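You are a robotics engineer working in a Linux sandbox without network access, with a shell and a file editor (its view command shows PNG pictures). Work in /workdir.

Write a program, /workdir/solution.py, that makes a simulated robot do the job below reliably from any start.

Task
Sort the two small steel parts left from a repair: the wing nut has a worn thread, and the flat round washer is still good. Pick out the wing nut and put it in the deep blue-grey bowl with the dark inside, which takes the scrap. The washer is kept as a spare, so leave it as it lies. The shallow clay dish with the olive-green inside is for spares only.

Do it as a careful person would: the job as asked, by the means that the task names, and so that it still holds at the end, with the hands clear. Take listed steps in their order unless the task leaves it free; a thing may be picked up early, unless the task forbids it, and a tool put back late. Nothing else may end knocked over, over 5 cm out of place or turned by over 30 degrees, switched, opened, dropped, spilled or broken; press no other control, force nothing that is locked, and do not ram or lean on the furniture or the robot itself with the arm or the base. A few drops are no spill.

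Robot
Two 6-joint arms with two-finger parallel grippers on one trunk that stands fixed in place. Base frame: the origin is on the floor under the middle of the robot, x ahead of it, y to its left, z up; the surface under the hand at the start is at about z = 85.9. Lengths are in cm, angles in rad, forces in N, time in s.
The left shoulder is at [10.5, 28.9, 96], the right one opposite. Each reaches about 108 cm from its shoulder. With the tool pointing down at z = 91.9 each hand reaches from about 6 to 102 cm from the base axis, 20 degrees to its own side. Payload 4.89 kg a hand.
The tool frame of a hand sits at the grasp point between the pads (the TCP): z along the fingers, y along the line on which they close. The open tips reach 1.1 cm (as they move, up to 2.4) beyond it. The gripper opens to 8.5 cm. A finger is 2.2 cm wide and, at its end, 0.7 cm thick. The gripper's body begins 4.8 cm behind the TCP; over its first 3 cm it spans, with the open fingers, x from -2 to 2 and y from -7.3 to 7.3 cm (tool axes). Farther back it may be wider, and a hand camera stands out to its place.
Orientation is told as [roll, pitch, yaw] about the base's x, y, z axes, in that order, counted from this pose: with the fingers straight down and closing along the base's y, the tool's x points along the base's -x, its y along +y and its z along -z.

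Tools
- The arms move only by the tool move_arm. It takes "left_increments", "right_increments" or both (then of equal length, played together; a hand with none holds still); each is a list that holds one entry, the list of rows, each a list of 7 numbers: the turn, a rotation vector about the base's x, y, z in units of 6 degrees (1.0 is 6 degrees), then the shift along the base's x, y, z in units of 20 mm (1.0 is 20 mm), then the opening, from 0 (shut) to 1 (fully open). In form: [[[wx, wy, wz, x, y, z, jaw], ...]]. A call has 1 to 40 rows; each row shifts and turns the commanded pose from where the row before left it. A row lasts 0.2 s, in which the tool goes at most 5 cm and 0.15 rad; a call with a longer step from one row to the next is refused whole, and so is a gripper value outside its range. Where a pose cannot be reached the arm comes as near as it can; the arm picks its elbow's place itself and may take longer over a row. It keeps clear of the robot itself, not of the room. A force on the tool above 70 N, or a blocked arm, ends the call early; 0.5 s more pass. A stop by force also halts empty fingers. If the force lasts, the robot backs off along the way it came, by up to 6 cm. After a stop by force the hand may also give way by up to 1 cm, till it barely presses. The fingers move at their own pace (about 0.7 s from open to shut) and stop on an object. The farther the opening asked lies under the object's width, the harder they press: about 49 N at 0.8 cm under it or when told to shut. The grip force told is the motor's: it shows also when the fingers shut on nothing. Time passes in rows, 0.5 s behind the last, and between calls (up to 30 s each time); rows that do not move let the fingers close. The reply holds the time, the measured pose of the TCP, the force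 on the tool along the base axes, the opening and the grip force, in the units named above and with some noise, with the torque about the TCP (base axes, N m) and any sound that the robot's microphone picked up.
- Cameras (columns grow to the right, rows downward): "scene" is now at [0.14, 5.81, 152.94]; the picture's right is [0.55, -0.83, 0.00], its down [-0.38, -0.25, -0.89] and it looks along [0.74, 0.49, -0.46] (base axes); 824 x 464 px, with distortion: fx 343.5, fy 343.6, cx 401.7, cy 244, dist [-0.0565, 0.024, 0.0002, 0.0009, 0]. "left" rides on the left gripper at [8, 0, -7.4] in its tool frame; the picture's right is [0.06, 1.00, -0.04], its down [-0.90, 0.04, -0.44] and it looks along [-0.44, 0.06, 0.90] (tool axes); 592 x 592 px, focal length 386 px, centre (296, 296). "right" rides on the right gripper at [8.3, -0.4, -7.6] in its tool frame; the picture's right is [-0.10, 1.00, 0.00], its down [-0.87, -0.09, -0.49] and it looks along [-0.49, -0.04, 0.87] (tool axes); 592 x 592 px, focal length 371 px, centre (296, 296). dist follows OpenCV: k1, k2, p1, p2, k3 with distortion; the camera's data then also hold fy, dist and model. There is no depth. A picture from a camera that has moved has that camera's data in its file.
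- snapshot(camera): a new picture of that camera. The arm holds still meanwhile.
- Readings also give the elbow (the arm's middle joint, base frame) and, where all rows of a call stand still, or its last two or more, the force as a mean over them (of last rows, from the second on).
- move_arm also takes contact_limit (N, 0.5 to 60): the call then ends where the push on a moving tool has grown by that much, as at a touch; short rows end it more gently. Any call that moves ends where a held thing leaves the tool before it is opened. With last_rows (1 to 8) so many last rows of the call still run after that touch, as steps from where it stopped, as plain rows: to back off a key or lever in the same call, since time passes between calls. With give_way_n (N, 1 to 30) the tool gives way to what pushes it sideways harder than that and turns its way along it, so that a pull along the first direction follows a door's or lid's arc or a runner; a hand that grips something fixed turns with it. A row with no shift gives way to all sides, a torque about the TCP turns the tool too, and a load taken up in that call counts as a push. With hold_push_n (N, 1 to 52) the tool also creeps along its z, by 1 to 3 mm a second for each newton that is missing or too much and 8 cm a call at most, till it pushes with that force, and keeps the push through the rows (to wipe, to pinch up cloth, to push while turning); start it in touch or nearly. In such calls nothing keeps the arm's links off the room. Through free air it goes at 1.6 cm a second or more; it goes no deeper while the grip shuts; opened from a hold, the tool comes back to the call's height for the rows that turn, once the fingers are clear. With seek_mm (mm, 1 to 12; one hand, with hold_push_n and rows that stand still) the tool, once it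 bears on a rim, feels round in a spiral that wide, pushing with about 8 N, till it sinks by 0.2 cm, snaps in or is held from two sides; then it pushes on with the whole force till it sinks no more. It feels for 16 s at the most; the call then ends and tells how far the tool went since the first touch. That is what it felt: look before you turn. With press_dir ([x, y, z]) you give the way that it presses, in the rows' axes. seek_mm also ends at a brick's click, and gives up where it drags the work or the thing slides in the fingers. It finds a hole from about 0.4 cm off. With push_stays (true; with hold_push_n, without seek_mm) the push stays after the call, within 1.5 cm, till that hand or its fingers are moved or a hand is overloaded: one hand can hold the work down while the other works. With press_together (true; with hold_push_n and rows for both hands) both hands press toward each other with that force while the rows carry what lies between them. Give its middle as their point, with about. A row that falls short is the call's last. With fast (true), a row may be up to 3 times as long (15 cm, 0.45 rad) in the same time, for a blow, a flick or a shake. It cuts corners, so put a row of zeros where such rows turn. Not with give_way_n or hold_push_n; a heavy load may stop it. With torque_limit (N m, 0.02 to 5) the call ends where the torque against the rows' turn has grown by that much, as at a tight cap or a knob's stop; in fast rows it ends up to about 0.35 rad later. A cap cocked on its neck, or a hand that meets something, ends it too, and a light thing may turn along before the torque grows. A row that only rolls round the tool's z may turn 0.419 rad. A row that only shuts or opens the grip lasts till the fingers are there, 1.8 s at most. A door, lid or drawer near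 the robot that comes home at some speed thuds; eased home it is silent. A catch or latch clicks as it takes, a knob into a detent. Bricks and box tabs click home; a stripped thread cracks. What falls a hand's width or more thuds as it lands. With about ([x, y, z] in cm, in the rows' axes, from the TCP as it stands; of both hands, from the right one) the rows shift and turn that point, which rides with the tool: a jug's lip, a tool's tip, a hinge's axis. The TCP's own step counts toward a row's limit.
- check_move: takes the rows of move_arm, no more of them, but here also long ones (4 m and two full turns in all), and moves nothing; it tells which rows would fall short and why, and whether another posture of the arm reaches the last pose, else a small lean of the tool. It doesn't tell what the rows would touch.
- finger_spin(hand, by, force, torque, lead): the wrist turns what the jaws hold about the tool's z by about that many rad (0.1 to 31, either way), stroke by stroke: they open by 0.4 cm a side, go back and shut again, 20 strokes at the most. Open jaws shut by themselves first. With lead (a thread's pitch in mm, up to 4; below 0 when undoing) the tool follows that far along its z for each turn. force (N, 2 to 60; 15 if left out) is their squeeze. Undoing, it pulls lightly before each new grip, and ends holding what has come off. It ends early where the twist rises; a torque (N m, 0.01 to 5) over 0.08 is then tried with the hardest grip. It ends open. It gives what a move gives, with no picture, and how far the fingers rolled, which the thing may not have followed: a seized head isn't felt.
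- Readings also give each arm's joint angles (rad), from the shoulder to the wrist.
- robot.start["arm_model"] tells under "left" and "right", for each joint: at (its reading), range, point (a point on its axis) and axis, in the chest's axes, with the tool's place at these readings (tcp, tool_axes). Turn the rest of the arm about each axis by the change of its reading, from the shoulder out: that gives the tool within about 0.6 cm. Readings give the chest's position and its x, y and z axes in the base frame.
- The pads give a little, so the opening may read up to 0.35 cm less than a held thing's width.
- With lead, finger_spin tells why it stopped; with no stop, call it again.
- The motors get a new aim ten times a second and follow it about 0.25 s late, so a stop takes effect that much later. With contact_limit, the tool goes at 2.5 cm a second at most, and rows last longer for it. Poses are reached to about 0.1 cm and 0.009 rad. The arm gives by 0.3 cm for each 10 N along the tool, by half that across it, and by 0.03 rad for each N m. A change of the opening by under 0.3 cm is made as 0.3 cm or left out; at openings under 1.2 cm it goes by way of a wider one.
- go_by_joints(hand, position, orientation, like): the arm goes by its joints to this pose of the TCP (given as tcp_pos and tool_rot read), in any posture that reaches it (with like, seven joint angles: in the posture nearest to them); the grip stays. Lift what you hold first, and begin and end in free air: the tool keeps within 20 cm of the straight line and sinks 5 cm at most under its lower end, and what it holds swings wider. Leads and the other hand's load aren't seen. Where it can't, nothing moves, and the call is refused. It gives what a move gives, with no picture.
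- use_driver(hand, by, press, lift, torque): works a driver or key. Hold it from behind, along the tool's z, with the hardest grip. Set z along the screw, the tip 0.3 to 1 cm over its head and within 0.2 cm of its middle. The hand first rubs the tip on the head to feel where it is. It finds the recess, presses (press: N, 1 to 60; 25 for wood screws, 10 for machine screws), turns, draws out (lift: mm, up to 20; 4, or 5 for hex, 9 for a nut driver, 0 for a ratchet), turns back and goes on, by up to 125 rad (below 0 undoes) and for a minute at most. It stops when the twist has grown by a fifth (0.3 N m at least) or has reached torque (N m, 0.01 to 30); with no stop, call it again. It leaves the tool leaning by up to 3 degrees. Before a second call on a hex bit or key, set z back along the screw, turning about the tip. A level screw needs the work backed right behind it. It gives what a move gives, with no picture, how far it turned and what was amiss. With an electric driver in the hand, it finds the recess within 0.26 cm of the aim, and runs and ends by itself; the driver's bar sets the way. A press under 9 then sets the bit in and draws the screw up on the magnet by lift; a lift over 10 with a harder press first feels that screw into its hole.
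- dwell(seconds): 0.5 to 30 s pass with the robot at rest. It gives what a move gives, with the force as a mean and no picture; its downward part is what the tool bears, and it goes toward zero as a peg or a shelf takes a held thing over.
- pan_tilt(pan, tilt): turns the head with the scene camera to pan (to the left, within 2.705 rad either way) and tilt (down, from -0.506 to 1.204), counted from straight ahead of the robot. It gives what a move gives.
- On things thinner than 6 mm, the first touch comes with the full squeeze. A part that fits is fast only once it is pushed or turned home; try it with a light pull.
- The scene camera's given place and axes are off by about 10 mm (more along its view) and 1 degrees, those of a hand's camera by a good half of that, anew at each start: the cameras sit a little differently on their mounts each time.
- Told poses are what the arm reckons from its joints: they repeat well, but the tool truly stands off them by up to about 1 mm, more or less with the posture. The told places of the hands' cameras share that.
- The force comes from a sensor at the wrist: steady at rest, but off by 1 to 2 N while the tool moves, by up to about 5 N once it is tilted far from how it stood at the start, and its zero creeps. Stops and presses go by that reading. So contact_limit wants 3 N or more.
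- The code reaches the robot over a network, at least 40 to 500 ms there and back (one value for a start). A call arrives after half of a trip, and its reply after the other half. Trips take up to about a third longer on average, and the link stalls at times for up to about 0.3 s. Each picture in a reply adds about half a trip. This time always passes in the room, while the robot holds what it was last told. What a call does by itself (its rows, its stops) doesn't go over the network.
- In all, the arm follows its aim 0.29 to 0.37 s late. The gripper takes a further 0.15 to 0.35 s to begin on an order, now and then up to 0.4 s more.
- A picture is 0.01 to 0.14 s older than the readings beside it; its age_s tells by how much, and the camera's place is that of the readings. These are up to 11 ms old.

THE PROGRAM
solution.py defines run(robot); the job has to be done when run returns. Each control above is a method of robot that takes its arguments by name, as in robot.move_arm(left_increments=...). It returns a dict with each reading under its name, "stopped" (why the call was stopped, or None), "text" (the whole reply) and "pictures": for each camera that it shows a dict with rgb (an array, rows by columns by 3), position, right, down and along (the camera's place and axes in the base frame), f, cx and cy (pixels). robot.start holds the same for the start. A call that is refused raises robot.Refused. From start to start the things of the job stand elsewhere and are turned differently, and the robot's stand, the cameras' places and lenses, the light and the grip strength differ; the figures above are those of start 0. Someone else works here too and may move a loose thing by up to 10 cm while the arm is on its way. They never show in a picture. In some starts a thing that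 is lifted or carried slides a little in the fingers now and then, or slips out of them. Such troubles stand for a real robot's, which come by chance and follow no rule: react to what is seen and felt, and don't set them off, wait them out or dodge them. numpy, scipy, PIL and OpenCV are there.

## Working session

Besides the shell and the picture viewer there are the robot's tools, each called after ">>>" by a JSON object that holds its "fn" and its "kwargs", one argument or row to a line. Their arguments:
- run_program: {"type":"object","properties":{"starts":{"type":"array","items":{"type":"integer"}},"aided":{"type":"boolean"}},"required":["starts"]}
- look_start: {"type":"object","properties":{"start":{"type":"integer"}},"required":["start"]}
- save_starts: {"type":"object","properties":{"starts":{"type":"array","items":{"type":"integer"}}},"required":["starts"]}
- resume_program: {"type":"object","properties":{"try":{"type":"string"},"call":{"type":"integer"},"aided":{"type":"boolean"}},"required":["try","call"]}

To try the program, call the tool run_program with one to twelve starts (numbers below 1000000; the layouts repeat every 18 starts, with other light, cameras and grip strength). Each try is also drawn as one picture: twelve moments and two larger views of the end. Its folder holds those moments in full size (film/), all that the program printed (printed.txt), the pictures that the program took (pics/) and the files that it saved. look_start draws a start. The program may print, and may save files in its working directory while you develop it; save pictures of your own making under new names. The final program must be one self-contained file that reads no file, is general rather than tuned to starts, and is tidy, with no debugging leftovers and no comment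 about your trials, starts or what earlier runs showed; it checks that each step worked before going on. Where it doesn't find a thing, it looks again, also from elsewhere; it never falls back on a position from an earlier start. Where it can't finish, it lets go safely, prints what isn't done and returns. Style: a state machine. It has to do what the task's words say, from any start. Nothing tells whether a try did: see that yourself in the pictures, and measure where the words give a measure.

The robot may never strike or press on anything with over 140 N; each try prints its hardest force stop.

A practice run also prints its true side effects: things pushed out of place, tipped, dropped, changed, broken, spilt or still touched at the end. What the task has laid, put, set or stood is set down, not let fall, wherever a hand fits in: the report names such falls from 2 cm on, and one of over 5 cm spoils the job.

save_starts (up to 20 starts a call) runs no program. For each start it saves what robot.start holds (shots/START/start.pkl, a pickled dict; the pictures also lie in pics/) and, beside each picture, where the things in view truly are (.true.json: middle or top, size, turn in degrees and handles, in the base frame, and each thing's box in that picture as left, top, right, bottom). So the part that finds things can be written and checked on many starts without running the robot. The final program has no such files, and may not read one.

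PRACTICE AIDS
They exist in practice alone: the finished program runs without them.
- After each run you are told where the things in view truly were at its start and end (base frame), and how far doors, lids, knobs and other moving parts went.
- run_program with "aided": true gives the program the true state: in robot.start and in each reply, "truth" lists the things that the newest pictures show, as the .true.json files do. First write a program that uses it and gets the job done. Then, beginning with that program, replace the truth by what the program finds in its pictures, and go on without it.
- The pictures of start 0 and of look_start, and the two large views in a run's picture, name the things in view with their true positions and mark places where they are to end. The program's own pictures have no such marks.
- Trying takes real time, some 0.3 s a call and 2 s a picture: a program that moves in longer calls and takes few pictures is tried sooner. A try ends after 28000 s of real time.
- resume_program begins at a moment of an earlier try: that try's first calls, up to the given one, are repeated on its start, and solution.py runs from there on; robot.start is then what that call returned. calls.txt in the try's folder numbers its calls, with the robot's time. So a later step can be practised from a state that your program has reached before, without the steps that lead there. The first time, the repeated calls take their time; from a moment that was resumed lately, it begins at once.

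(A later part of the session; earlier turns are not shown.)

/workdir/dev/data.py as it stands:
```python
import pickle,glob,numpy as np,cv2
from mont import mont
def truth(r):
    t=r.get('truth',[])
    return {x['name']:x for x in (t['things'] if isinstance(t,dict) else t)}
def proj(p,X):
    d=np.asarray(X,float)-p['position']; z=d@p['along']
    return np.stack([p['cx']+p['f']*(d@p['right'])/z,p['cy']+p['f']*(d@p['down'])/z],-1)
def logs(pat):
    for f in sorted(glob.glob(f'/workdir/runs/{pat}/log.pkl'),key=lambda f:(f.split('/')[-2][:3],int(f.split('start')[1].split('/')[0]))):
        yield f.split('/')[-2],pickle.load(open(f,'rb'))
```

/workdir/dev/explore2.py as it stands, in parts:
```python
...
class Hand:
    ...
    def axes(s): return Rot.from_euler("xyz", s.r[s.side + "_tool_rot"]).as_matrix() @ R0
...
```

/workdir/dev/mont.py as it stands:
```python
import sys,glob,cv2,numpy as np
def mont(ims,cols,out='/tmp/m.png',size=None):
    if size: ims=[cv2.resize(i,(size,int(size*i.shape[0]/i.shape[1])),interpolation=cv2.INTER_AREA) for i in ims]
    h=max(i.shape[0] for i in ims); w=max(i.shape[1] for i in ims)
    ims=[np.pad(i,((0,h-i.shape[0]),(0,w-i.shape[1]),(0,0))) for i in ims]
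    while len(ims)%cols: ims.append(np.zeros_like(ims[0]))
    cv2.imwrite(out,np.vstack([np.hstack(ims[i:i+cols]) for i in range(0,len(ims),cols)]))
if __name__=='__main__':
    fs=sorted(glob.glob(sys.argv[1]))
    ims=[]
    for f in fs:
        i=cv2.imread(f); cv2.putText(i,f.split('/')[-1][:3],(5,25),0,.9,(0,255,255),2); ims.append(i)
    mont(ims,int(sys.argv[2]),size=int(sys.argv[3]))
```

View /tmp/m.png

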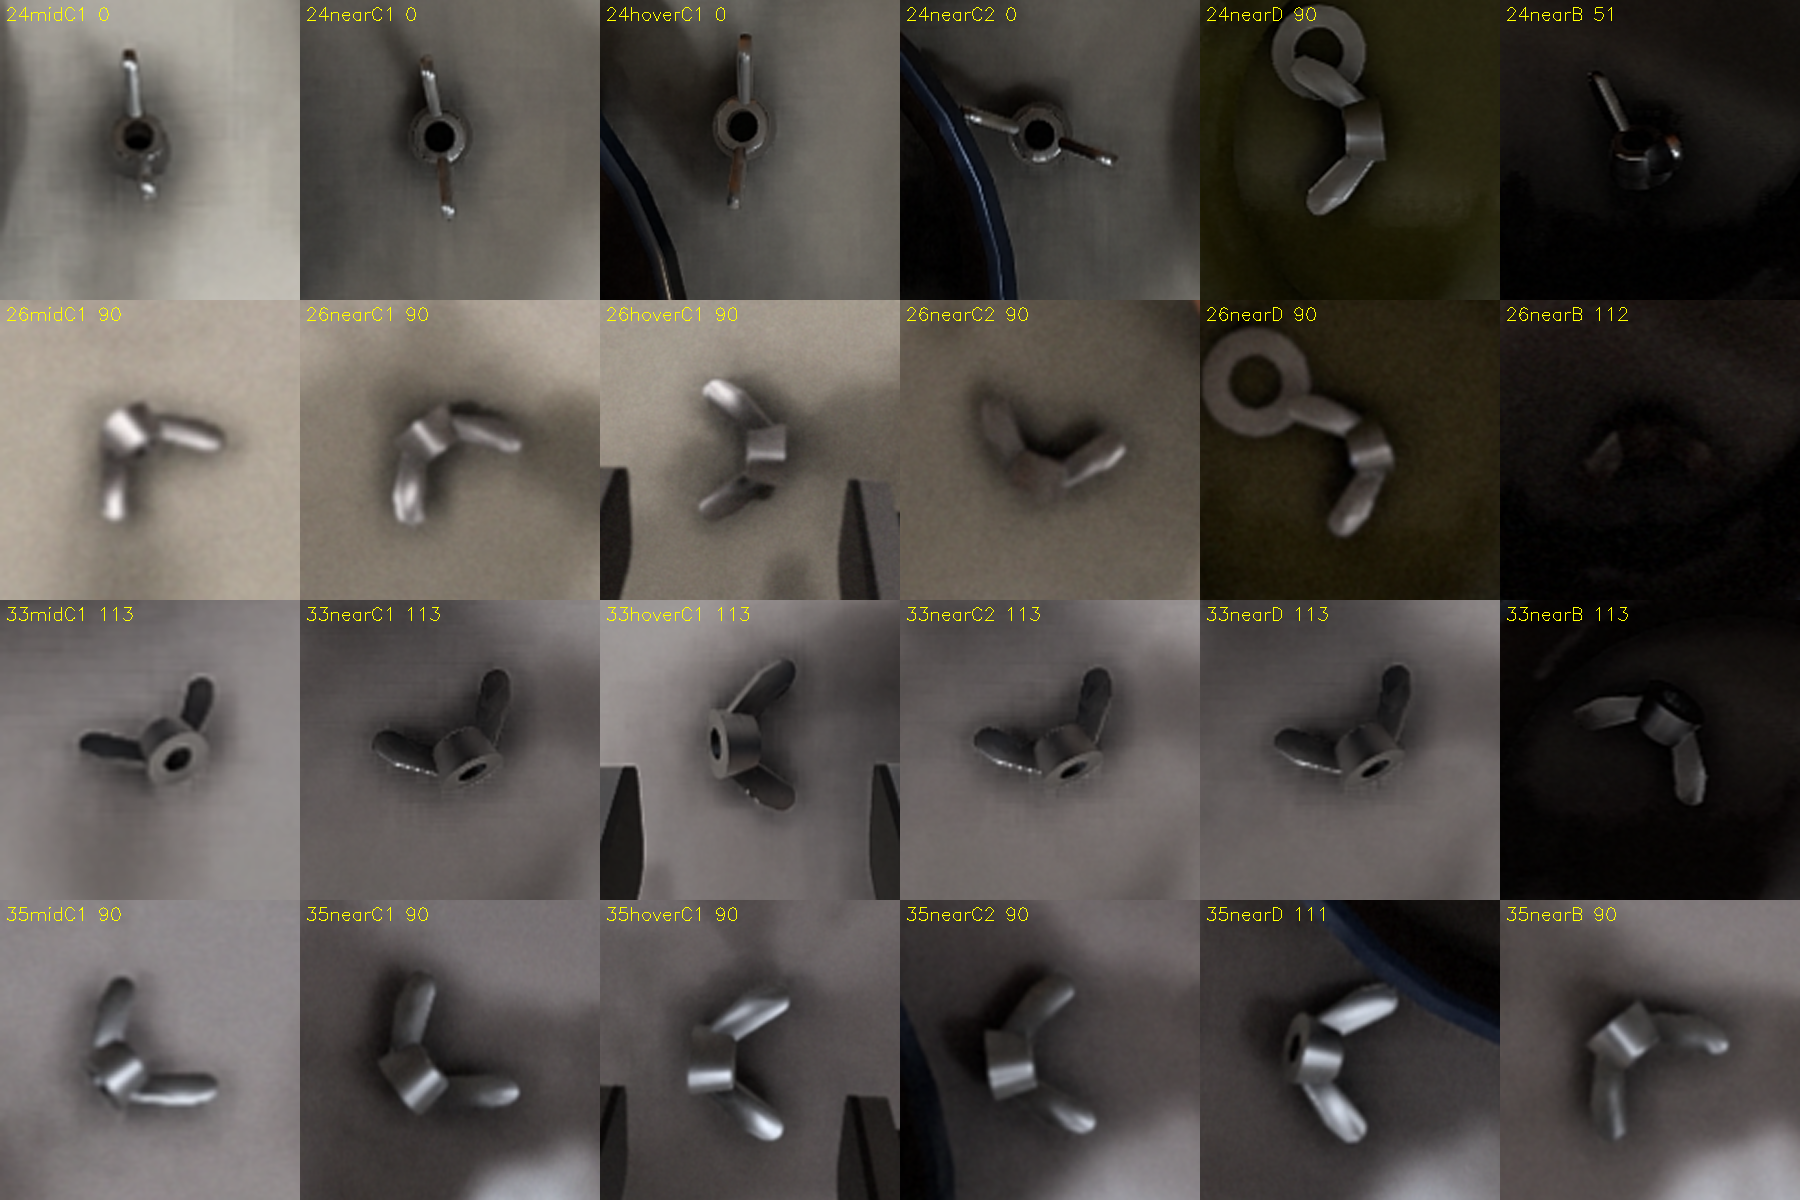

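```bash
cd /workdir/dev; sed -n '26,36p' ../runs/005_start33/calls.txt | cut -c1-260; python3 -c "
from data import *
ims=[]
def top(p,c,yaw,half,res):
    g=np.arange(-half,half,1/res); X,Y=np.meshgrid(g,-g)
    a=np.array([np.cos(yaw),np.sin(yaw),0]); b=np.array([-a[1],a[0],0])
    uv=proj(p,np.array(c)+X[...,None]*a+Y[...,None]*b).astype(np.float32)
    return cv2.remap(p['rgb'],uv[...,0],uv[...,1],cv2.INTER_CUBIC)
for n,log in logs('005_*'):
    for r in log:
        if n[9:]+r.get('tag','') in ('24hoverD','35hoverC1','24hoverC1'):
            t=truth(r)['wing nut']; print(t)
            im=top(r['pictures']['left'],t['centre'],np.radians(t['yaw']),3,90)[...,::-1]
            im=(255*(im/255)**.6).astype(np.uint8).copy()
            for k in range(0,540,45): cv2.line(im,(k,0),(k,8),(0,255,255)); cv2.line(im,(0,k),(8,k),(0,255,255))
            ims.append(im)
        if n[9:]+r.get('tag','')=='24mid': f=r['pictures']['left']['rgb']
f=(255*(f/255)**.5).astype(np.uint8)[...,::-1]
ims+=[cv2.resize(f[412:592,:180],(540,540),interpolation=cv2.INTER_CUBIC),cv2.resize(f[412:592,-180:],(540,540),interpolation=cv2.INTER_CUBIC)]
f=cv2.imread('../runs/002_start0/pics/011_left.png');f=(255*(f/255)**.5).astype(np.uint8)
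ims.append(cv2.resize(f[392:592,392:],(540,540),interpolation=cv2.INTER_CUBIC))
mont(ims,3)
"
```

```text
26 39.2 s move_arm
27 39.3 s snapshot
28 40.7 s move_arm
29 40.8 s snapshot
30 44.9 s move_arm
31 46.6 s move_arm
32 46.8 s snapshot
33 47.8 s move_arm
34 49.9 s move_arm
35 50.9 s move_arm
36 52.4 s move_arm
{'name': 'wing nut', 'centre': [77.5, 31.2, 87.6], 'size': [3.6, 1.2, 1.9], 'yaw': -153.0, 'tilt': 0, 'foot_top_z': [86.6, 88.5]}
{'name': 'wing nut', 'centre': [79.7, 20.5, 87.8], 'size': [3.6, 1.2, 1.9], 'yaw': -161.0, 'tilt': 90, 'foot_top_z': [87.2, 88.4]}
{'name': 'wing nut', 'centre': [70.5, 2.8, 95.7], 'size': [3.7, 1.2, 2.1], 'yaw': 34.0, 'tilt': 90, 'foot_top_z': [95.1, 96.3]}
```

View /tmp/m.png

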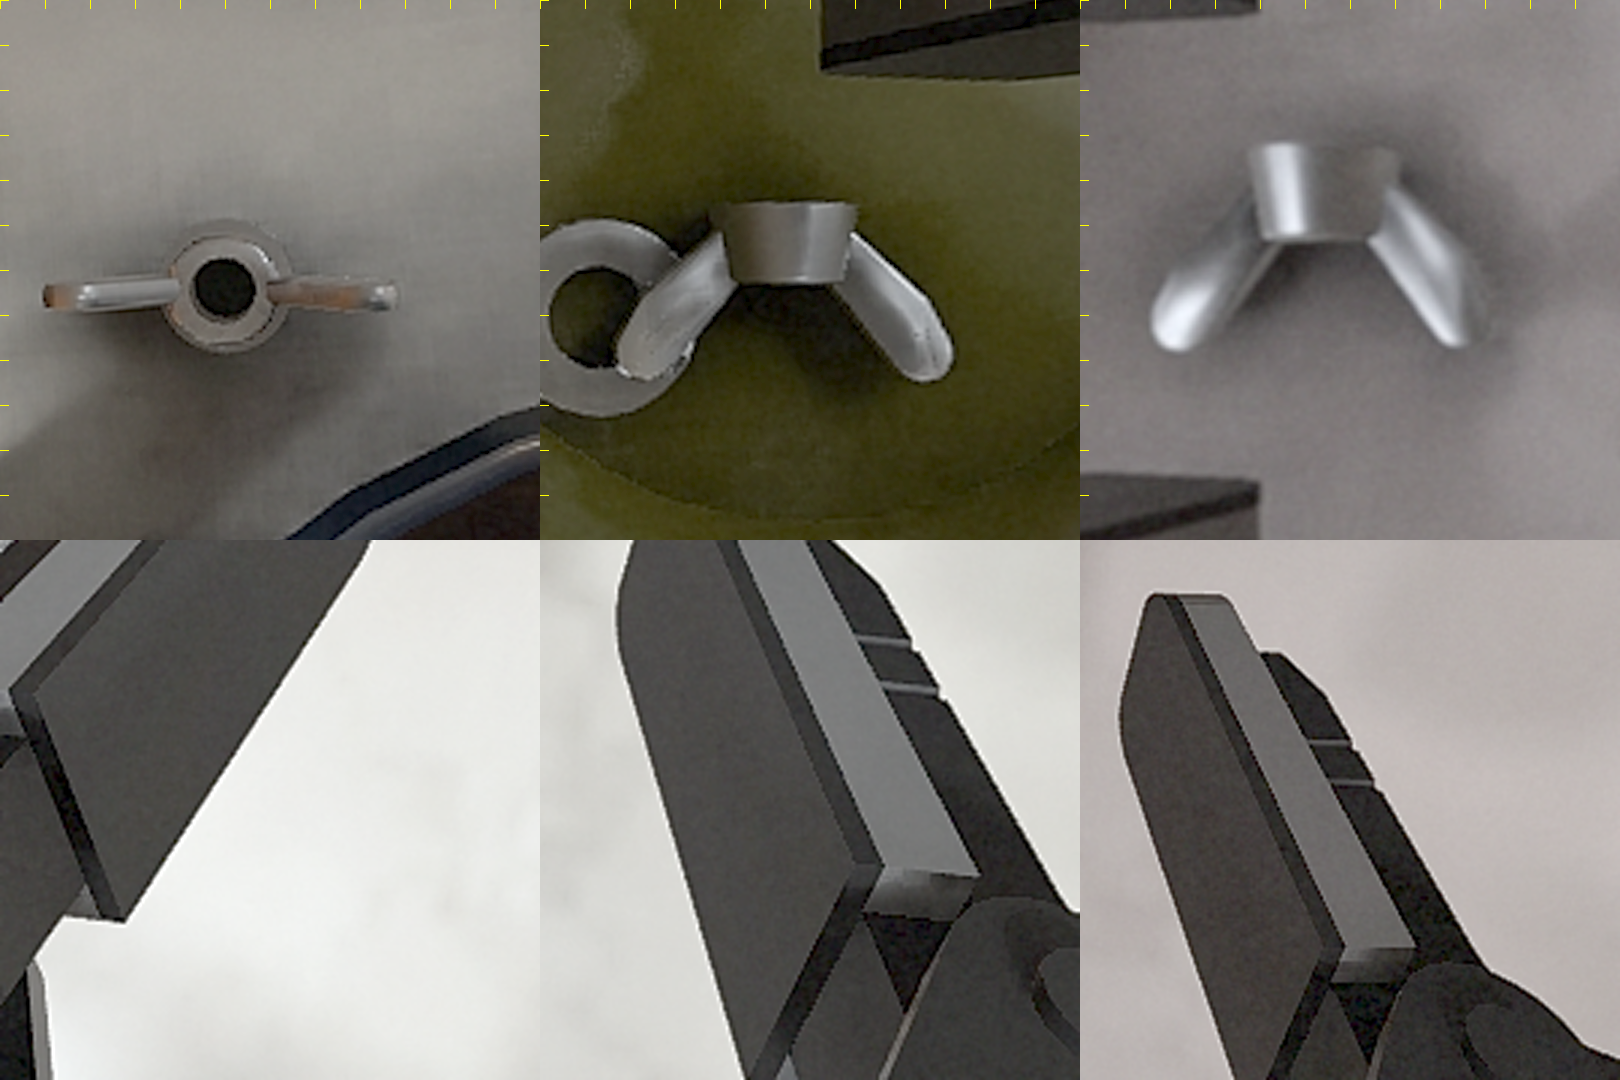

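```bash
cd /workdir/dev; cat > p0_head.py <<'EOF'
"""Pick the wing nut out of the clay dish and set it down in the blue-grey bowl.

One hand does the job with its camera turned on top, so that the tool can lean
forward for reach while the camera looks down on the work. The program has four
parts: seeing, moving, planning, and the state machine that uses them.
Lengths are in cm and angles in rad, in the base frame unless said otherwise.
"""
from dataclasses import dataclass, replace
from itertools import product

import cv2
import numpy as np
from scipy import ndimage
from scipy.spatial.transform import Rotation

DEG = np.pi / 180
UP = np.array([0.0, 0.0, 1.0])

FULL_OPENING = 8.5
PAD_HALF_WIDTH = 1.1
PAD_THICKNESS = 0.7
PAD_CORNER = 0.3


def turn(vector):
    return Rotation.from_rotvec(vector).as_matrix()


def unit(vector):
    return vector / np.linalg.norm(vector, axis=-1, keepdims=True)


def level(heading):
    """Horizontal unit vector(s) with the given heading(s)."""
    return np.stack([np.cos(heading), np.sin(heading), np.zeros_like(heading)], axis=-1)


def circle(count):
    return level(np.arange(count) * 2 * np.pi / count)


def at_height(point, z):
    return np.array([point[0], point[1], z])


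def apart(a, b):
    """Horizontal distance(s)."""
    return np.linalg.norm((np.asarray(a) - b)[..., :2], axis=-1)


def tip_reach(opening):
    """How far the finger tips stand beyond the TCP."""
    return 2.4 - 1.3 * (opening / FULL_OPENING) ** 2.3


EOF
cat > p1_see.py <<'EOF'
# ---------------------------------------------------------------- seeing

def sample(image, pixels):
    """Bilinear values of a one-channel image at (column, row) places; 0 outside."""
    return ndimage.map_coordinates(image, [pixels[..., 1], pixels[..., 0]], order=1)


class Grid:
    """A horizontal square raster: columns run along x, rows along y."""

    def __init__(self, centre, half, scale):
        self.centre, self.scale = np.asarray(centre, float), scale
        self.middle = int(np.ceil(half * scale))
        self.size = 2 * self.middle + 1

    def pixels(self, points):
        return (points[..., :2] - self.centre[:2]) * self.scale + self.middle

    def points(self, pixels=None):
        if pixels is None:
            pixels = np.dstack(np.meshgrid(np.arange(self.size), np.arange(self.size)))
        offset = (np.asarray(pixels, float) - self.middle) / self.scale
        return self.centre + np.concatenate([offset, np.zeros_like(offset[..., :1])], axis=-1)


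class View:
    """A picture of a hand camera, balanced so that the counter is white (1, 1, 1)."""

    def __init__(self, picture, mount_error):
        rgb = np.asarray(picture["rgb"], np.float32)
        weakest = rgb.min(axis=2)
        low, high = np.percentile(weakest, [65, 90])
        white = rgb[(weakest >= low) & (weakest <= high)].mean(axis=0)
        self.rgb = rgb / np.maximum(white, 1)
        self.axes = np.array([picture["right"], picture["down"], picture["along"]], float)
        self.told_eye = np.array(picture["position"], float)
        self.focal = picture["f"]
        self.middle = np.array([picture["cx"], picture["cy"]], float) - 0.5
        self.mount_error = mount_error

    @property
    def eye(self):
        return self.told_eye + self.mount_error @ self.axes

    def project(self, points):
        local = (points - self.eye) @ self.axes.T
        return self.middle + self.focal * local[..., :2] / np.maximum(local[..., 2:], 1e-3)

    def cast(self, points, z):
        """Where the sight lines through these points meet the plane at height z."""
        rays = points - self.eye
        return self.eye + rays * (z - self.eye[2]) / rays[..., 2:]

    def rectify(self, grid):
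        """The picture laid onto the grid, and the mask of the cells that it covers."""
        pixels = self.project(grid.points()).astype(np.float32)
        spacing = self.focal / np.linalg.norm(grid.centre - self.eye) / grid.scale
        smooth = cv2.GaussianBlur(self.rgb, (0, 0), max(0.5, 0.45 * spacing))
        top = cv2.remap(smooth, pixels, None, cv2.INTER_LINEAR, borderMode=cv2.BORDER_REPLICATE)
        covered = ((pixels > 1) & (pixels < np.array(self.rgb.shape[1::-1]) - 2)).all(axis=2)
        return top, covered


def measure_mount_error(views, tcp, axes):
    """Shift of the camera (in its own axes) that lays the open pads on their outline.

    The views are taken with open fingers, the last of them at the given tool pose.
    Returns None if the pads do not stand out from their background.
    """
    inner, tip = FULL_OPENING / 2, tip_reach(FULL_OPENING)
    brow_x, brow_z = PAD_HALF_WIDTH - 0.22 * PAD_CORNER, tip - 0.37 * PAD_CORNER
    edge, outward = [], []
    for side, t in product((-1, 1), np.linspace(0, 1, 6)):
        edge += [(-PAD_HALF_WIDTH, side * inner, tip - 0.7 - 1.8 * t),
                 (1.2 * t - 0.6, side * inner, tip),
                 (brow_x, side * (inner + 0.15 + 0.4 * t), brow_z)]
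        outward += [(0, -side, 0), (0, -side, 0), (0.78, 0, 0.63)]
    edge, outward = tcp + np.array(edge) @ axes.T, np.array(outward) @ axes.T
    view = views[-1]
    brightest = cv2.GaussianBlur(np.max([v.rgb.mean(axis=2) for v in views], axis=0), (0, 0), 1)
    shift = np.zeros(3)
    for step, count, probe in ((0.15, 13, 0.16), (0.05, 7, 0.07), (0.015, 7, 0.05)):
        trials = shift + step * np.array(list(product(range(-count, count + 1), repeat=3)))
        moved = edge - (trials @ view.axes)[:, None]
        outside = sample(brightest, view.project(moved + probe * outward))
        inside = sample(brightest, view.project(moved - probe * outward))
        contrast = np.sqrt(np.clip(outside - inside, 0, 1) * (inside > 0)).mean(axis=1)
        shift = trials[contrast.argmax()]
    return view.mount_error + shift if contrast.max() > 0.45 else None


@dataclass(frozen=True)
class Ware:
    """A kind of round vessel; its proportions are in radii of the rim's inner edge."""
    rim_tint: tuple
    is_inside: object
    height: float
    depth: float
    floor_radius: float


def is_olive(r, g, b):
    return (g - b > 0.1 * (g + b) + 0.01) & (np.abs(r - g) < 0.14 * (r + g))


def is_dark(r, g, b):
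    return (r + g + b < 0.75) & (b - r < 0.012)


DISH = Ware((1, -1, 0), is_olive, height=0.46, depth=0.37, floor_radius=0.72)
BOWL = Ware((-1, 0, 1), is_dark, height=0.75, depth=0.67, floor_radius=0.66)


@dataclass
class Sighting:
    """A rim in one view: its centre's offset and its radius, per cm below the eye."""
    view: View
    slope: np.ndarray
    spread: float


def rim_tint(top, ware):
    return top @ np.float32(ware.rim_tint) / (top.mean(axis=2) + 0.25)


def fit_circle(points):
    centre = np.linalg.lstsq(np.c_[2 * points, np.ones(len(points))], (points ** 2).sum(axis=1), rcond=None)[0][:2]
    return centre, np.linalg.norm(points - centre, axis=1).mean()


def trace_rim(view, ware, centre, radius):
    """Fit a circle to the edge where the inside's colour changes to the rim's."""
    spokes = circle(120)
    for band in (0.16, 0.05):
        grid = Grid(centre, 1.25 * radius, 90 / radius)
        top, covered = view.rectify(grid)
        radii = radius * np.arange(1 - band, 1 + band, 0.002)
        probes = centre + spokes[:, None] * radii[:, None]
        tint = cv2.GaussianBlur(rim_tint(top, ware), (0, 0), 1)
        lead = 0.015 * radius * spokes[:, None]
        rise = sample(tint, grid.pixels(probes + lead)) - sample(tint, grid.pixels(probes - lead))
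        rise *= sample(np.float32(covered), grid.pixels(probes + lead)) > 0.99
        points = probes[np.arange(len(spokes)), rise.argmax(axis=1), :2][rise.max(axis=1) > 0.03]
        kept = points
        for tolerance in (0.08, 0.05, 0.03, 0.02, 0.02):
            if len(kept) < 0.4 * len(spokes):
                return None
            middle, radius = fit_circle(kept)
            kept = points[np.abs(np.linalg.norm(points - middle, axis=1) / radius - 1) < tolerance]
        centre = at_height(middle, centre[2])
    drop = view.eye[2] - centre[2]
    return Sighting(view, (centre - view.eye)[:2] / drop, radius / drop)


def find_rim(view, ware, near, within, radii):
    """Search about a point for a disc of the ware's inside colour ringed by its rim colour."""
    grid = Grid(near, within + 1.3 * radii[1], 4)
    top, covered = view.rectify(grid)
    inside = np.float32(ware.is_inside(*cv2.split(cv2.GaussianBlur(top, (0, 0), 1))) & covered)
    tint = rim_tint(top, ware)
    ridge = cv2.morphologyEx(tint, cv2.MORPH_TOPHAT, np.ones((15, 15)))
    rim = cv2.dilate(np.float32((tint > 0.04) & (ridge > 0.06) & covered), np.ones((3, 3)))
    found = []
    for radius in np.arange(radii[0], radii[1], 1 / grid.scale):
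        stencil = Grid(np.zeros(3), 1.3 * radius, grid.scale)
        out = apart(stencil.points(), 0) / radius

        def share(mask, low, high):
            kernel = np.float32((out >= low) & (out < high))
            return cv2.filter2D(mask, -1, kernel / kernel.sum(), borderType=cv2.BORDER_CONSTANT)

        score = (share(inside, 0, 0.92) - 0.5 * share(inside, 1.1, 1.3)) * share(rim, 1.0, 1.05)
        _, best, _, pixel = cv2.minMaxLoc(score)
        found.append((best, radius, pixel))
    best, radius, pixel = max(found)
    DBG['rim'] = best
    return trace_rim(view, ware, grid.points(pixel), radius) if best > 0.2 else None


@dataclass
class Vessel:
    ware: Ware
    centre: np.ndarray
    radius: float

    @classmethod
    def triangulated(cls, ware, sightings):
        """From two or more sightings; None if they disagree or leave the height open."""
        rows, values = [], []
        for s in sightings:
            factors = np.append(s.slope, s.spread)
            rows.append(s.spread * np.c_[np.eye(3), factors])
            values.append(s.spread * (at_height(s.view.eye, 0) + factors * s.view.eye[2]))
        rows, values = np.vstack(rows), np.concatenate(values)
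        solution, _, _, strengths = np.linalg.lstsq(rows, values, rcond=None)
        x, y, radius, z = solution
        DBG['tri'] = (np.abs(rows @ solution - values).max(), strengths[-1] / strengths[0])
        if np.abs(rows @ solution - values).max() > 0.1 or strengths[-1] < 0.02 * strengths[0] or not 4 < radius < 11:
            return None
        return cls(ware, np.array([x, y, z]), radius)

    @classmethod
    def standing(cls, ware, sighting, counter):
        """From one sighting of a vessel that stands on a counter of known height."""
        eye = sighting.view.eye
        drop = (eye[2] - counter) / (1 + ware.height * sighting.spread)
        return cls(ware, eye + drop * np.append(sighting.slope, -1), drop * sighting.spread)

    @property
    def foot(self):
        return self.centre[2] - self.ware.height * self.radius

    @property
    def floor(self):
        return self.centre - self.ware.depth * self.radius * UP


# How a wing nut can rest: on its base, on its side, on its wing tips, or along one wing.
NUT_RESTS = {"base": np.eye(3), "side": turn([90 * DEG, 0, 0]),
             "tips": turn([112 * DEG, 0, 0]), "wing": turn([0, 48 * DEG, 0])}
WING_OUTLINE = [(0.19, 0.16), (0.44, 0.58), (0.5, 0.83), (0.475, 0.96), (0.42, 1.0), (0.36, 0.95), (0.16, 0.45)]


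@dataclass(frozen=True)
class Nut:
    """A wing nut; place is the point of the supporting surface under its hub."""
    place: np.ndarray
    rest: str
    yaw: float
    span: float
    tallness: float = 0.53
    score: float = 0.0

    def parts(self):
        """Point sets: both wings, the hub's base and top, and the bore's two mouths."""
        wings = [np.array([(side * x, y, z) for x, z in WING_OUTLINE for y in (-0.04, 0.04)]) for side in (-1, 1)]
        rings = [r * circle(16) + z * UP for r, z in ((0.205, 0), (0.165, 0.45), (0.09, 0), (0.09, 0.45))]
        pose = turn(self.yaw * UP) @ NUT_RESTS[self.rest] * self.span * np.array([1, 1, self.tallness])
        parts = [(part - 0.22 * UP) @ pose.T for part in wings + rings]
        lowest = min(part[:, 2].min() for part in parts)
        return [part + self.place - lowest * UP for part in parts]

    def faces(self, eye):
        """Convex point sets with a grey value each, in the order in which to paint them."""
        wing_a, wing_b, base, top, base_bore, top_bore = self.parts()
        top_shows = (eye - self.place) @ (top - base).mean(axis=0) > 0
        end, bore = (top, top_bore) if top_shows else (base, base_bore)
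        wings = [(wing_a, 250), (wing_b, 250)]
        hub = [(np.vstack([base, top]), 130), (end, 190), (bore, 0)]
        return hub + wings if self.rest in ("base", "wing") else wings + hub


@dataclass(frozen=True)
class Washer:
    place: np.ndarray
    radius: float
    score: float = 0.0
    thickness: float = 0.3

    def faces(self, eye):
        top = self.place + self.thickness * UP
        return [(top + self.radius * circle(32), 250), (top + 0.5 * self.radius * circle(32), 0)]


def edge_field(image, noise=None):
    """Edge directions as double-angle vectors, of length near 1 wherever an edge is clear.

    Steel mirrors its surroundings, so neither an edge's sign nor its strength is used.
    """
    image = cv2.GaussianBlur(np.float32(image), (0, 0), 0.7)
    gx, gy = (np.atleast_3d(cv2.Scharr(image, -1, *order, scale=1 / 32)) for order in ((1, 0), (0, 1)))
    xx, yy, xy = (gx * gx).mean(axis=2), (gy * gy).mean(axis=2), (gx * gy).mean(axis=2)
    if noise is None:
        noise = 3 * np.sqrt(np.median(xx + yy)) + 0.002
    return np.float32(np.dstack([xx - yy, 2 * xy]) / (xx + yy + noise ** 2)[..., None])


class Matcher:
    """Slides the drawn outline of a small part over a round patch of a view."""
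    PART_REACH = 3.4
    PLANE = 0.7 * UP

    def __init__(self, view, near, within, scale, allowed=None):
        self.view, self.scale = view, scale
        self.places = Grid(near, within, scale)
        self.stencil = Grid(near + self.PLANE, self.PART_REACH, scale)
        self.grid = Grid(near + self.PLANE, (self.places.middle + self.stencil.middle - 0.5) / scale, scale)
        top, covered = view.rectify(self.grid)
        self.field = edge_field(np.sqrt(top + 0.05)) * covered[..., None]
        self.allowed = apart(self.places.points(), near) <= within
        if allowed is not None:
            self.allowed &= allowed(self.places.points())

    def blank(self, washer):
        """Ignore the washer's edges."""
        centre = self.view.cast(washer.place + washer.thickness * UP, self.grid.centre[2])
        self.field[apart(self.grid.points(), centre) < washer.radius + 0.15] = 0

    def locate(self, part):
        """The part at its best place in the patch, with the share of its outline found there."""
        drawing = np.zeros((self.stencil.size, self.stencil.size), np.uint8)
        for points, grey in replace(part, place=self.places.centre).faces(self.view.eye):
            pixels = self.stencil.pixels(self.view.cast(points, self.stencil.centre[2]))
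            cv2.fillConvexPoly(drawing, cv2.convexHull(np.int32(np.round(16 * pixels))), grey, cv2.LINE_8, 4)
        outline = edge_field(drawing, noise=20)
        scores = cv2.matchTemplate(self.field, outline, cv2.TM_CCORR) * self.allowed
        _, best, _, pixel = cv2.minMaxLoc(scores)
        return replace(part, place=self.places.points(pixel), score=best / (np.linalg.norm(outline, axis=2).sum() + 1))


def best_of(parts):
    return max(parts, key=lambda part: part.score)


def find_washer(view, dish):
    matcher = Matcher(view, dish.floor, dish.ware.floor_radius * dish.radius, 14)
    washer = best_of(matcher.locate(Washer(dish.floor, radius)) for radius in np.arange(0.9, 1.6, 0.05))
    return washer if washer.score > 0.5 else None


def match_nut(view, near, within, span, washer=None, allowed=None):
    """The best match of a wing nut on the surface about a point, however poor."""
    def matcher(*patch):
        made = Matcher(view, *patch, allowed)
        if washer is not None:
            made.blank(washer)
        return made

    coarse = matcher(near, within, 10)
    refined = []
    for rest in NUT_RESTS:
        yaws = np.arange(0, 180 if rest == "base" else 360, 7.5) * DEG
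        nut = best_of(coarse.locate(Nut(near, rest, yaw, span)) for yaw in yaws)
        fine = matcher(nut.place, 0.6, 20)
        for step in (4 * DEG, 2 * DEG):
            nut = best_of(fine.locate(replace(nut, yaw=nut.yaw + k * step)) for k in (-2, -1, 0, 1, 2))
            nut = best_of(fine.locate(replace(nut, span=k * span)) for k in np.arange(0.88, 1.13, 0.03))
            nut = best_of(fine.locate(replace(nut, tallness=k)) for k in (0.48, 0.53, 0.58))
        refined.append(nut)
    DBG['nuts'] = refined
    return best_of(refined)


EOF
cat > build_see.sh <<'EOF'
(cat p0_head.py; echo "DBG={}"; cat p1_see.py) > see.py
EOF
sh build_see.sh
cat > t_rim.py <<'EOF'
from data import *
from see import *
import time,sys
np.set_printoptions(precision=2,suppress=True,linewidth=200)
R0=np.diag([-1.,1,-1])
def toolpose(start,p):
    p0=start['pictures']['left']; A0=Rotation.from_euler('xyz',start['left_tool_rot']).as_matrix()@R0
    C0=np.array([p0['right'],p0['down'],p0['along']]); C=np.array([p['right'],p['down'],p['along']])
    D=C.T@C0
    return p['position']+D@(np.array(start['left_tcp_pos'])-p0['position']),D@A0
def prep(log):
    err=np.zeros(3)
    V={r['tag']:View(r['pictures']['left'],err) for r in log[1:]}
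    P={r['tag']:r for r in log[1:]}
    e=measure_mount_error([V['survey1'],V['survey2'],V['mid']],*toolpose(log[0],P['mid']['pictures']['left']))
    err[:]=e
    return V,P,err
if __name__=='__main__':
  for n,log in logs('00[345]_*'):
    V,P,err=prep(log)
    T={}
    for r in log[::-1]: T.update(truth(r))
    z0=log[0]['left_tcp_pos'][2]-28
    S={};sc=[];t=time.time()
    for k in ('survey1','survey2'):
        S[k]=find_rim(V[k],DISH,np.array([85,15,z0]),40,(4.5,9.5)); sc.append(DBG['rim'])
    t=time.time()-t
    d=T['clay dish']; c=np.r_[d['centre'][:2],d['foot_top_z'][1]]
    D=Vessel.triangulated(DISH,list(S.values())); o=f"{n[4:]:8} {err} far {D.centre-c} {DBG['tri'][0]:.3f}"
    for k in ('mid','near'):
        S[k]=find_rim(V[k],DISH,D.centre,12,(.9*D.radius,1.1*D.radius)); sc.append(DBG['rim'])
    D=Vessel.triangulated(DISH,list(S.values())); o+=f" near {D.centre-c} {D.radius/d['size'][0]*2:.3f} {DBG['tri'][0]:.3f} foot {D.foot-d['foot_top_z'][0]:.2f} floor {D.floor[2]-T['washer']['foot_top_z'][0]:.2f}"
    print(o,np.array(sc))
EOF
python3 t_rim.py
```

```text
start1   [-0.55  0.15  0.93] far [ 0.21 -0.18 -0.35] 0.004 near [ 0.08 -0.01 -0.19] 0.925 0.019 foot -0.06 floor -0.04 [0.91 0.78 0.95 0.91]
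start2   [ 0.41  0.14 -0.76] far [-0.16  0.12 -0.47] 0.009 near [-0.03  0.   -0.55] 0.927 0.029 foot -0.35 floor -0.45 [0.92 0.94 0.93 0.94]
start3   [0.48 0.25 0.58] far [ 0.21  0.16 -0.24] 0.003 near [ 0.02  0.07 -0.1 ] 0.918 0.024 foot 0.07 floor 0.04 [0.87 0.88 0.91 0.89]Traceback (most recent call last):
  File "/workdir/dev/t_rim.py", line 29, in <module>
    D=Vessel.triangulated(DISH,list(S.values())); o=f"{n[4:]:8} {err} far {D.centre-c} {DBG['tri'][0]:.3f}"
  File "/workdir/dev/see.py", line 247, in triangulated
    factors = np.append(s.slope, s.spread)
                        ^^^^^^^
AttributeError: 'NoneType' object has no attribute 'slope'
```

```bash
cd /workdir/dev; python3 -c "
from t_rim import *
ims=[]
for n,log in logs('00[345]_*'):
    err=np.zeros(3)
    V={r['tag']:View(r['pictures']['left'],err) for r in log[1:3]}
    z0=log[0]['left_tcp_pos'][2]-28
    for k in V:
        s=find_rim(V[k],DISH,np.array([85,15,z0]),40,(4.5,9.5))
        if s is None or n in('003_start5','003_start9'):
            print(n,k,DBG['rim'],s is None); ims.append(np.clip(V[k].rgb[...,::-1]*200,0,255).astype(np.uint8))
mont(ims,4,size=400)
"
```

```text
003_start4 survey2 0.21875762939453125 True
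003_start5 survey1 0.9120409488677979 False
003_start5 survey2 0.9251636862754822 False
003_start7 survey2 0.17978475987911224 True
003_start9 survey1 0.9049007892608643 False
003_start9 survey2 0.9127565622329712 False
004_start22 survey2 0.37686559557914734 True
```

View /tmp/m.png

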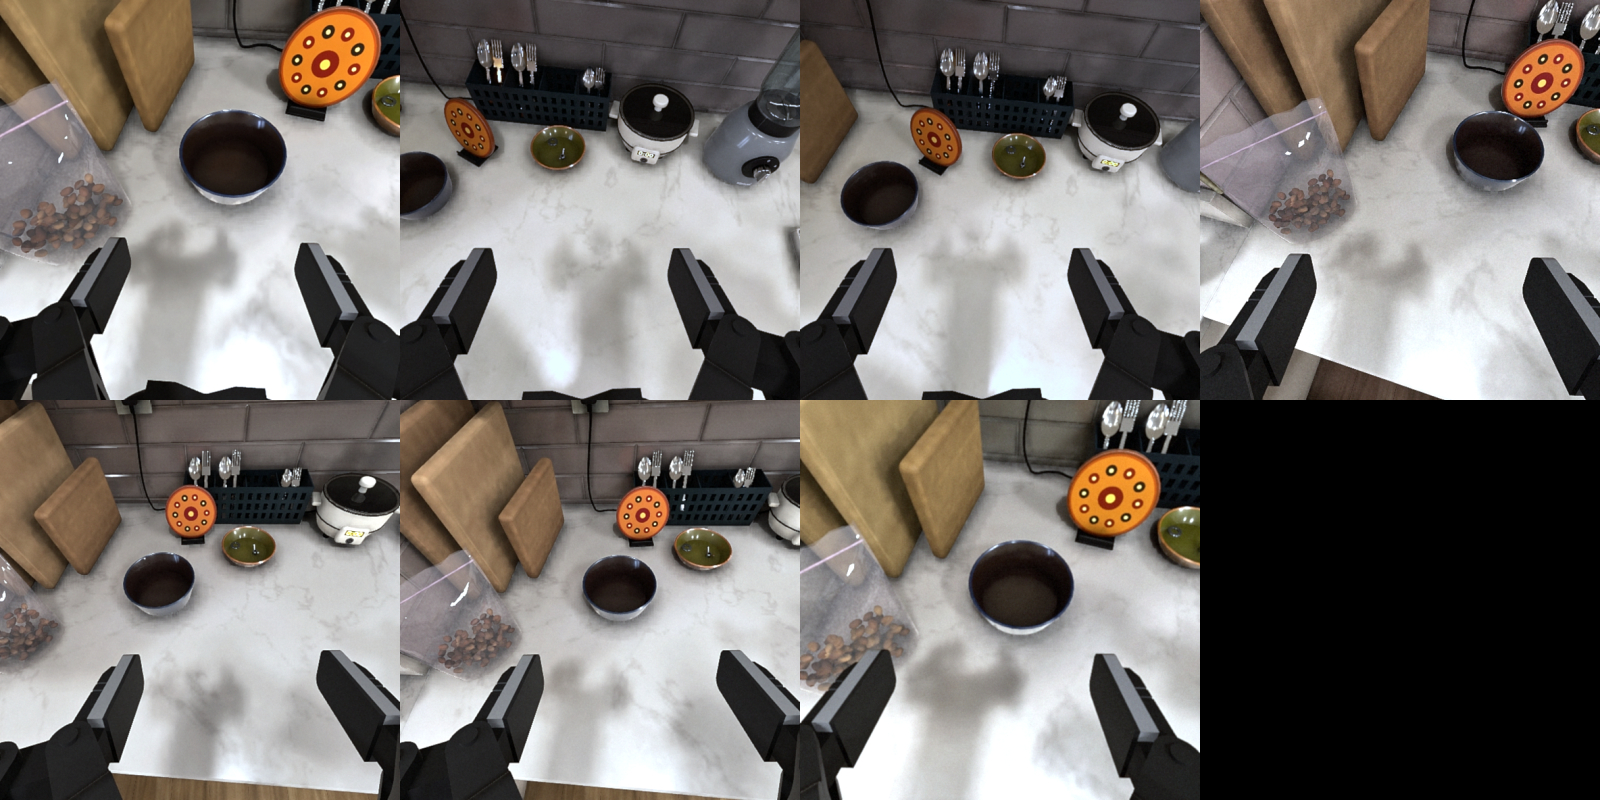

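```bash
cd /workdir/dev; cat > t_all.py <<'EOF'
from t_rim import *
E=[];cache={}
for n,log in logs('00[345]_*'):
    V,P,err=prep(log)
    T={}
    for r in log[::-1]: T.update(truth(r))
    z0=log[0]['left_tcp_pos'][2]-28
    d=T['clay dish']; c=np.r_[d['centre'][:2],d['foot_top_z'][1]]
    S=[find_rim(V['survey1'],DISH,np.array([85,15,z0]),40,(4.5,9.5))]
    for k in ('mid','near'):
        S.append(find_rim(V[k],DISH,c,12,(5,8)))
    D=Vessel.triangulated(DISH,S)
    w=T['washer']; nn=T['wing nut']
    fl=np.mean([w['foot_top_z'][0],w['centre'][2]-.055*w['size'][0],nn['centre'][2]-nn['size'][2]/2,nn['foot_top_z'][1]-nn['size'][2]])
    e=np.r_[(D.centre-c),D.radius/d['size'][0]*2,D.foot-d['foot_top_z'][0],D.floor[2]-fl]
    W=find_washer(V['near'],D)
    o=f"{n[9:]:3}{err} {e} W {W.score:.2f} {(W.place-w['centre'])[:2]} {W.radius*2-w['size'][0]:.2f}"
    b=T['blue dish']; cb=np.r_[b['centre'][:2],b['foot_top_z'][1]]
    for k in ('survey1','survey2','over'):
        if k in V:
            s=find_rim(V[k],BOWL,at_height([80,25],D.foot+5.5),40,(5.5,9.5))
            o+=f" |{DBG['rim']:.2f}"
            if s: B=Vessel.standing(BOWL,s,D.foot); o+=f" {np.round(B.centre-cb,1)} {B.radius/b['size'][0]*2:.2f}"
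    print(o); E.append(np.r_[err,e]); cache[n]=(err,D,W)
print(np.mean(E,0),np.std(E,0))
pickle.dump(cache,open('cache.pkl','wb'))
EOF
time python3 t_all.py
```

```text
1  [-0.55  0.15  0.93] [ 0.09 -0.01 -0.18  0.93 -0.06 -0.05] W 0.75 [ 0.06 -0.12] -0.10 |0.98 [ 0.2 -0.1 -0.2] 0.93 |0.98 [ 0.1 -0.1 -0.2] 0.93
2  [ 0.41  0.14 -0.76] [-0.03 -0.   -0.56  0.93 -0.37 -0.45] W 0.80 [-0.08 -0.1 ] 0.00 |0.85 [-0.   0.1 -0.7] 0.91 |0.89 [ 0.1  0.  -0.7] 0.92
3  [0.48 0.25 0.58] [ 0.01  0.06 -0.08  0.92  0.09  0.04] W 0.77 [-0.12 -0.06] -0.10 |0.99 [ 0.1  0.1 -0.2] 0.92 |0.99 [ 0.1  0.1 -0.2] 0.92
4  [-0.25 -0.39  0.15] [ 0.12 -0.01  0.09  0.92  0.24  0.17] W 0.79 [-0.08 -0.19] -0.10 |0.97 [0.2 0.  0. ] 0.93 |0.97 [0.2 0.  0. ] 0.93
5  [-0.23 -0.6  -1.24] [ 0.07 -0.19 -0.17  0.91 -0.08 -0.03] W 0.77 [ 0.07 -0.26] -0.20 |0.37 [ 0.7 -0.2 -0.3] 0.92 |0.99 [ 0.4 -0.2 -0.3] 0.92
6  [-0.41 -0.4  -0.98] [-0.01 -0.03 -0.4   0.93 -0.18 -0.22] W 0.85 [-0.05 -0.13] -0.10 |0.99 [-0.1 -0.  -0.4] 0.93 |0.99 [-0.  -0.  -0.4] 0.93
7  [-0.15  0.    1.36] [ 0.03  0.03 -0.18  0.92  0.05  0.01] W 0.75 [-0.09 -0.08] -0.10 |0.91 [ 0.2  0.1 -0.2] 0.93 |0.90 [ 0.2  0.1 -0.2] 0.93
8  [ 0.47  0.48 -0.27] [-0.09 -0.04 -0.56  0.93 -0.5  -0.47] W 0.81 [-0.12 -0.04] -0.10 |0.68 [ 0.2  0.2 -0.7] 0.92 |0.92 [-0.   0.1 -0.6] 0.93
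9  [-0.4   0.64 -0.23] [0.05 0.08 0.24 0.9  0.47 0.44] W 0.78 [-0.07 -0.2 ] -0.20 |0.97 [0.3 0.3 0.3] 0.92 |0.97 [0.2 0.3 0.3] 0.92
10 [ 0.18 -0.65  0.18] [-0.03  0.06 -0.33  0.93 -0.23 -0.28] W 0.80 [-0.05 -0.08] -0.10 |0.92 [ 0.1  0.2 -0.4] 0.93 |0.94 [ 0.2  0.1 -0.4] 0.93
11 [ 0.27  0.07 -0.21] [-0.04 -0.01  0.38  0.9   0.58  0.56] W 0.68 [-0.28 -0.12] -0.10 |0.95 [0.1 0.1 0.3] 0.92 |0.89 [0.2 0.2 0.3] 0.92
12 [-0.35 -0.7  -0.27] [ 0.09 -0.17 -0.16  0.91  0.02  0.03] W 0.76 [-0.08 -0.14] -0.10 |0.93 [ 0.2 -0.4 -0.2] 0.91 |0.90 [ 0.1 -0.4 -0.2] 0.92
13 [-0.56 -0.55  0.9 ] [-0.04 -0.07 -0.46  0.93 -0.28 -0.35] W 0.80 [-0.05 -0.  ] -0.10 |0.98 [-0.3 -0.4 -0.6] 0.91 |1.00 [-0.2 -0.3 -0.6] 0.92 |0.65 [-0.  -0.1 -0.4] 0.95
14 [-0.14  0.15  1.41] [ 0.01  0.09 -0.08  0.92  0.09  0.02] W 0.76 [-0.12 -0.03] -0.10 |0.92 [-0.1  0.2 -0.1] 0.92 |0.93 [ 0.   0.2 -0.1] 0.92 |0.61 [-0.   0.  -0.1] 0.92
15 [-0.53 -0.39  0.05] [ 0.06  0.05 -0.15  0.92 -0.02 -0.06] W 0.81 [-0.1   0.03] -0.10 |1.00 [-0.   0.2 -0.2] 0.93 |1.00 [ 0.   0.1 -0.2] 0.93 |0.63 [-0.   0.1 -0.2] 0.93
16 [-0.63 -0.32  0.28] [ 0.05  0.02 -0.67  0.95 -0.61 -0.6 ] W 0.78 [0.04 0.01] 0.00 |0.91 [ 0.2  0.6 -0.7] 0.94 |0.91 [ 0.2  0.4 -0.7] 0.94 |0.68 [-0.1 -0.2 -0.6] 0.97
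17 [ 0.18 -0.41  0.22] [-0.01 -0.13 -0.24  0.92 -0.06 -0.09] W 0.79 [-0.08 -0.13] -0.10 |0.98 [ 0.1 -0.3 -0.3] 0.92 |0.97 [ 0.1 -0.3 -0.3] 0.92 |0.71 [ 0.1 -0.  -0.2] 0.93
19 [-0.23  0.36 -0.18] [-0.13 -0.33  0.64  0.88  0.92  0.89] W 0.73 [-0.3  -0.48] -0.20 |0.99 [ 0.1 -0.7  0.7] 0.91 |0.99 [-0.1 -0.5  0.7] 0.92 |0.66 [0.2 0.1 0.5] 0.88
22 [0.56 0.68 0.23] [ 0.1   0.14 -0.42  0.93 -0.31 -0.38] W 0.79 [-0.03  0.02] -0.10 |0.98 [ 0.1  0.3 -0.5] 0.93 |0.99 [ 0.1  0.2 -0.5] 0.93 |0.62 [-0.   0.1 -0.5] 0.94
23 [0.07 0.08 0.61] [ 0.   -0.03 -0.49  0.93 -0.43 -0.37] W 0.78 [ 0.  -0.1] -0.10 |0.54 [ 0.3  0.  -0.7] 0.92 |1.00 [ 0.  -0.  -0.6] 0.92 |0.61 [-0.  -0.1 -0.5] 0.95
24 [0.25 0.28 0.9 ] [ 0.02 -0.05 -0.24  0.92 -0.   -0.05] W 0.78 [-0.03 -0.22] -0.20 |0.88 [ 0.2  0.2 -0.2] 0.94 |0.98 [ 0.1  0.1 -0.2] 0.94
26 [ 0.12 -0.15  0.33] [-0.04 -0.19 -0.01  0.91  0.13  0.14] W 0.75 [-0.07 -0.26] -0.20 |0.38 [ 0.2 -0.6 -0.1] 0.91 |0.96 [ 0.2 -0.4 -0.1] 0.92
33 [-0.04  0.43  1.22] [ 0.05 -0.26 -0.39  0.93 -0.27 -0.31] W 0.78 [-0.04 -0.13] -0.10 |1.00 [ 0.3 -0.5 -0.5] 0.92 |1.00 [ 0.1 -0.4 -0.4] 0.92
35 [ 0.23 -0.22  0.47] [ 0.04 -0.02 -0.24  0.92 -0.07 -0.1 ] W 0.75 [-0.03 -0.12] -0.10 |0.94 [ 0.  -0.  -0.3] 0.93 |0.95 [ 0.2 -0.  -0.3] 0.93
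[-0.05 -0.04  0.24  0.02 -0.04 -0.19  0.92 -0.04 -0.06] [0.36 0.41 0.68 0.06 0.11 0.3  0.01 0.34 0.34]
real	0m48.698s
user	0m47.944s
sys	0m0.971s
```

```bash
cd /workdir/dev; cat > t_h.py <<'EOF'
from t_rim import *
from scipy.optimize import least_squares
E=[]
for n,log in logs('00[345]_*'):
    V,P,err=prep(log)
    T={}
    for r in log[::-1]: T.update(truth(r))
    d=T['clay dish']; c=np.r_[d['centre'][:2],d['foot_top_z'][1]]
    S={k:find_rim(V[k],DISH,c,3,(5,8)) for k in ('survey1','survey2','mid','near','hover') if k in V}
    S={k:s for k,s in S.items() if s}
    w=T['washer']; nn=T['wing nut']
    fl=np.mean([w['foot_top_z'][0],w['centre'][2]-.055*w['size'][0],nn['centre'][2]-nn['size'][2]/2,nn['foot_top_z'][1]-nn['size'][2]])
    def tri(*ks):
        if any(k not in S for k in ks): return np.nan
        D=Vessel.triangulated(DISH,[S[k] for k in ks]); return D.floor[2]-fl if D else np.nan
    def bundle(ks,foc=False):
        ss=[S[k] for k in ks if k in S]
        rays=[(np.r_[s.slope,-1]+s.spread*circle(12))@s.view.axes.T for s in ss]
        piv=np.array([0,3,11.3])
        def f(x):
            o=[x[4:7]/.01*.001,x[7:]/(.01 if foc else 1e-5)*.001]; Rm=turn(x[4:7])
            for s,r in zip(ss,rays):
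                r=(r*[1+x[7],1+x[7],1])@Rm.T@s.view.axes; e=s.view.eye+(piv-Rm@piv)@s.view.axes
                p=e+r*(x[2]-e[2])/r[:,2:]
                o.append((apart(p,x[:3])-x[3])/np.linalg.norm(e-x[:3]))
            return np.concatenate(o)
        r=least_squares(f,np.r_[c,6.5,0,0,0,0]); x=r.x
        return np.r_[x[2]-.37*x[3]-fl,x[:2]-c[:2],x[4:7]/DEG,np.std(r.fun)*370]
    e=np.r_[tri('mid','near'),tri('near','hover'),bundle(list(S)),bundle(['survey1','mid','near'])[0]]
    print(n[9:],e); E.append(e)
print(np.nanmean(E,0),np.nanstd(E,0),sep='\n')
EOF
time python3 t_h.py
```

```text
1 [-0.17   nan  0.09  0.09  0.01  0.16 -0.07 -0.08  0.36  0.03]
2 [-0.29 -0.29  0.04  0.04 -0.13  0.68  0.1   0.46  0.57  0.17]
3 [-0.1  -0.19  0.03  0.05 -0.01  0.05  0.18  0.22  0.6   0.1 ]
4 [-0.02 -0.03 -0.01  0.12 -0.04 -0.13  0.03  0.26  0.32  0.06]
5 [-0.24  0.11  0.    0.04 -0.09  0.04 -0.18 -0.58  0.56 -0.07]
6 [-0.18 -0.34 -0.01  0.07 -0.03  0.32 -0.06  0.27  0.48  0.08]
7 [ 0.06 -0.26 -0.07  0.02 -0.02 -0.15  0.21  0.08  0.35  0.03]
8 [-0.35   nan  0.11 -0.04 -0.03  0.73  0.07 -0.55  0.44  0.05]
9 [ 0.01 -0.04  0.    0.08  0.04 -0.39  0.3   0.07  0.65  0.08]
10 [-0.32 -0.18 -0.13  0.01 -0.02  0.15  0.18  0.41  0.51 -0.11]
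11 [ 0.34 -0.04  0.18  0.   -0.1  -0.37  0.23  0.37  0.47  0.28]
12 [-0.23 -0.05  0.06  0.15 -0.03  0.23 -0.55 -0.24  0.66  0.07]
13 [-0.24 -0.25 -0.03  0.02 -0.05  0.52 -0.4   0.53  0.46  0.03]
14 [-0.12 -0.21 -0.05  0.02 -0.01  0.03  0.32  0.56  0.49  0.01]
15 [-0.13  0.15  0.08  0.07 -0.02  0.17  0.19  0.23  0.36  0.05]
16 [-0.29 -0.05  0.04  0.04 -0.18  0.57  0.61  0.27  0.5   0.11]
17 [-0.2  -0.36 -0.17  0.06 -0.05  0.14 -0.33 -0.06  0.72  0.12]
19 [ 0.03  0.2  -0.02  0.05 -0.15 -0.52 -0.59 -0.17  0.49 -0.15]
22 [-0.35 -0.15 -0.1   0.11  0.01  0.38  0.24  0.46  0.37 -0.06]
23 [-0.38 -0.    0.09  0.02  0.01  0.56 -0.06 -0.36  0.56  0.02]
24 [-0.18 -0.06 -0.09 -0.   -0.04 -0.07  0.24 -0.42  0.43 -0.12]
26 [-0.04 -0.21 -0.01 -0.02 -0.07 -0.11 -0.48  0.18  0.65  0.12]
33 [-0.29 -0.31 -0.1   0.1  -0.07  0.4  -0.77 -0.32  0.53 -0.02]
35 [-0.19 -0.36 -0.12  0.14 -0.04  0.23 -0.06  0.51  0.55  0.03]
[-0.16 -0.13 -0.01  0.05 -0.05  0.15 -0.03  0.09  0.5   0.04]
[0.16 0.16 0.08 0.05 0.05 0.33 0.33 0.35 0.11 0.09]
real	0m13.552s
user	0m13.246s
sys	0m0.495s
```

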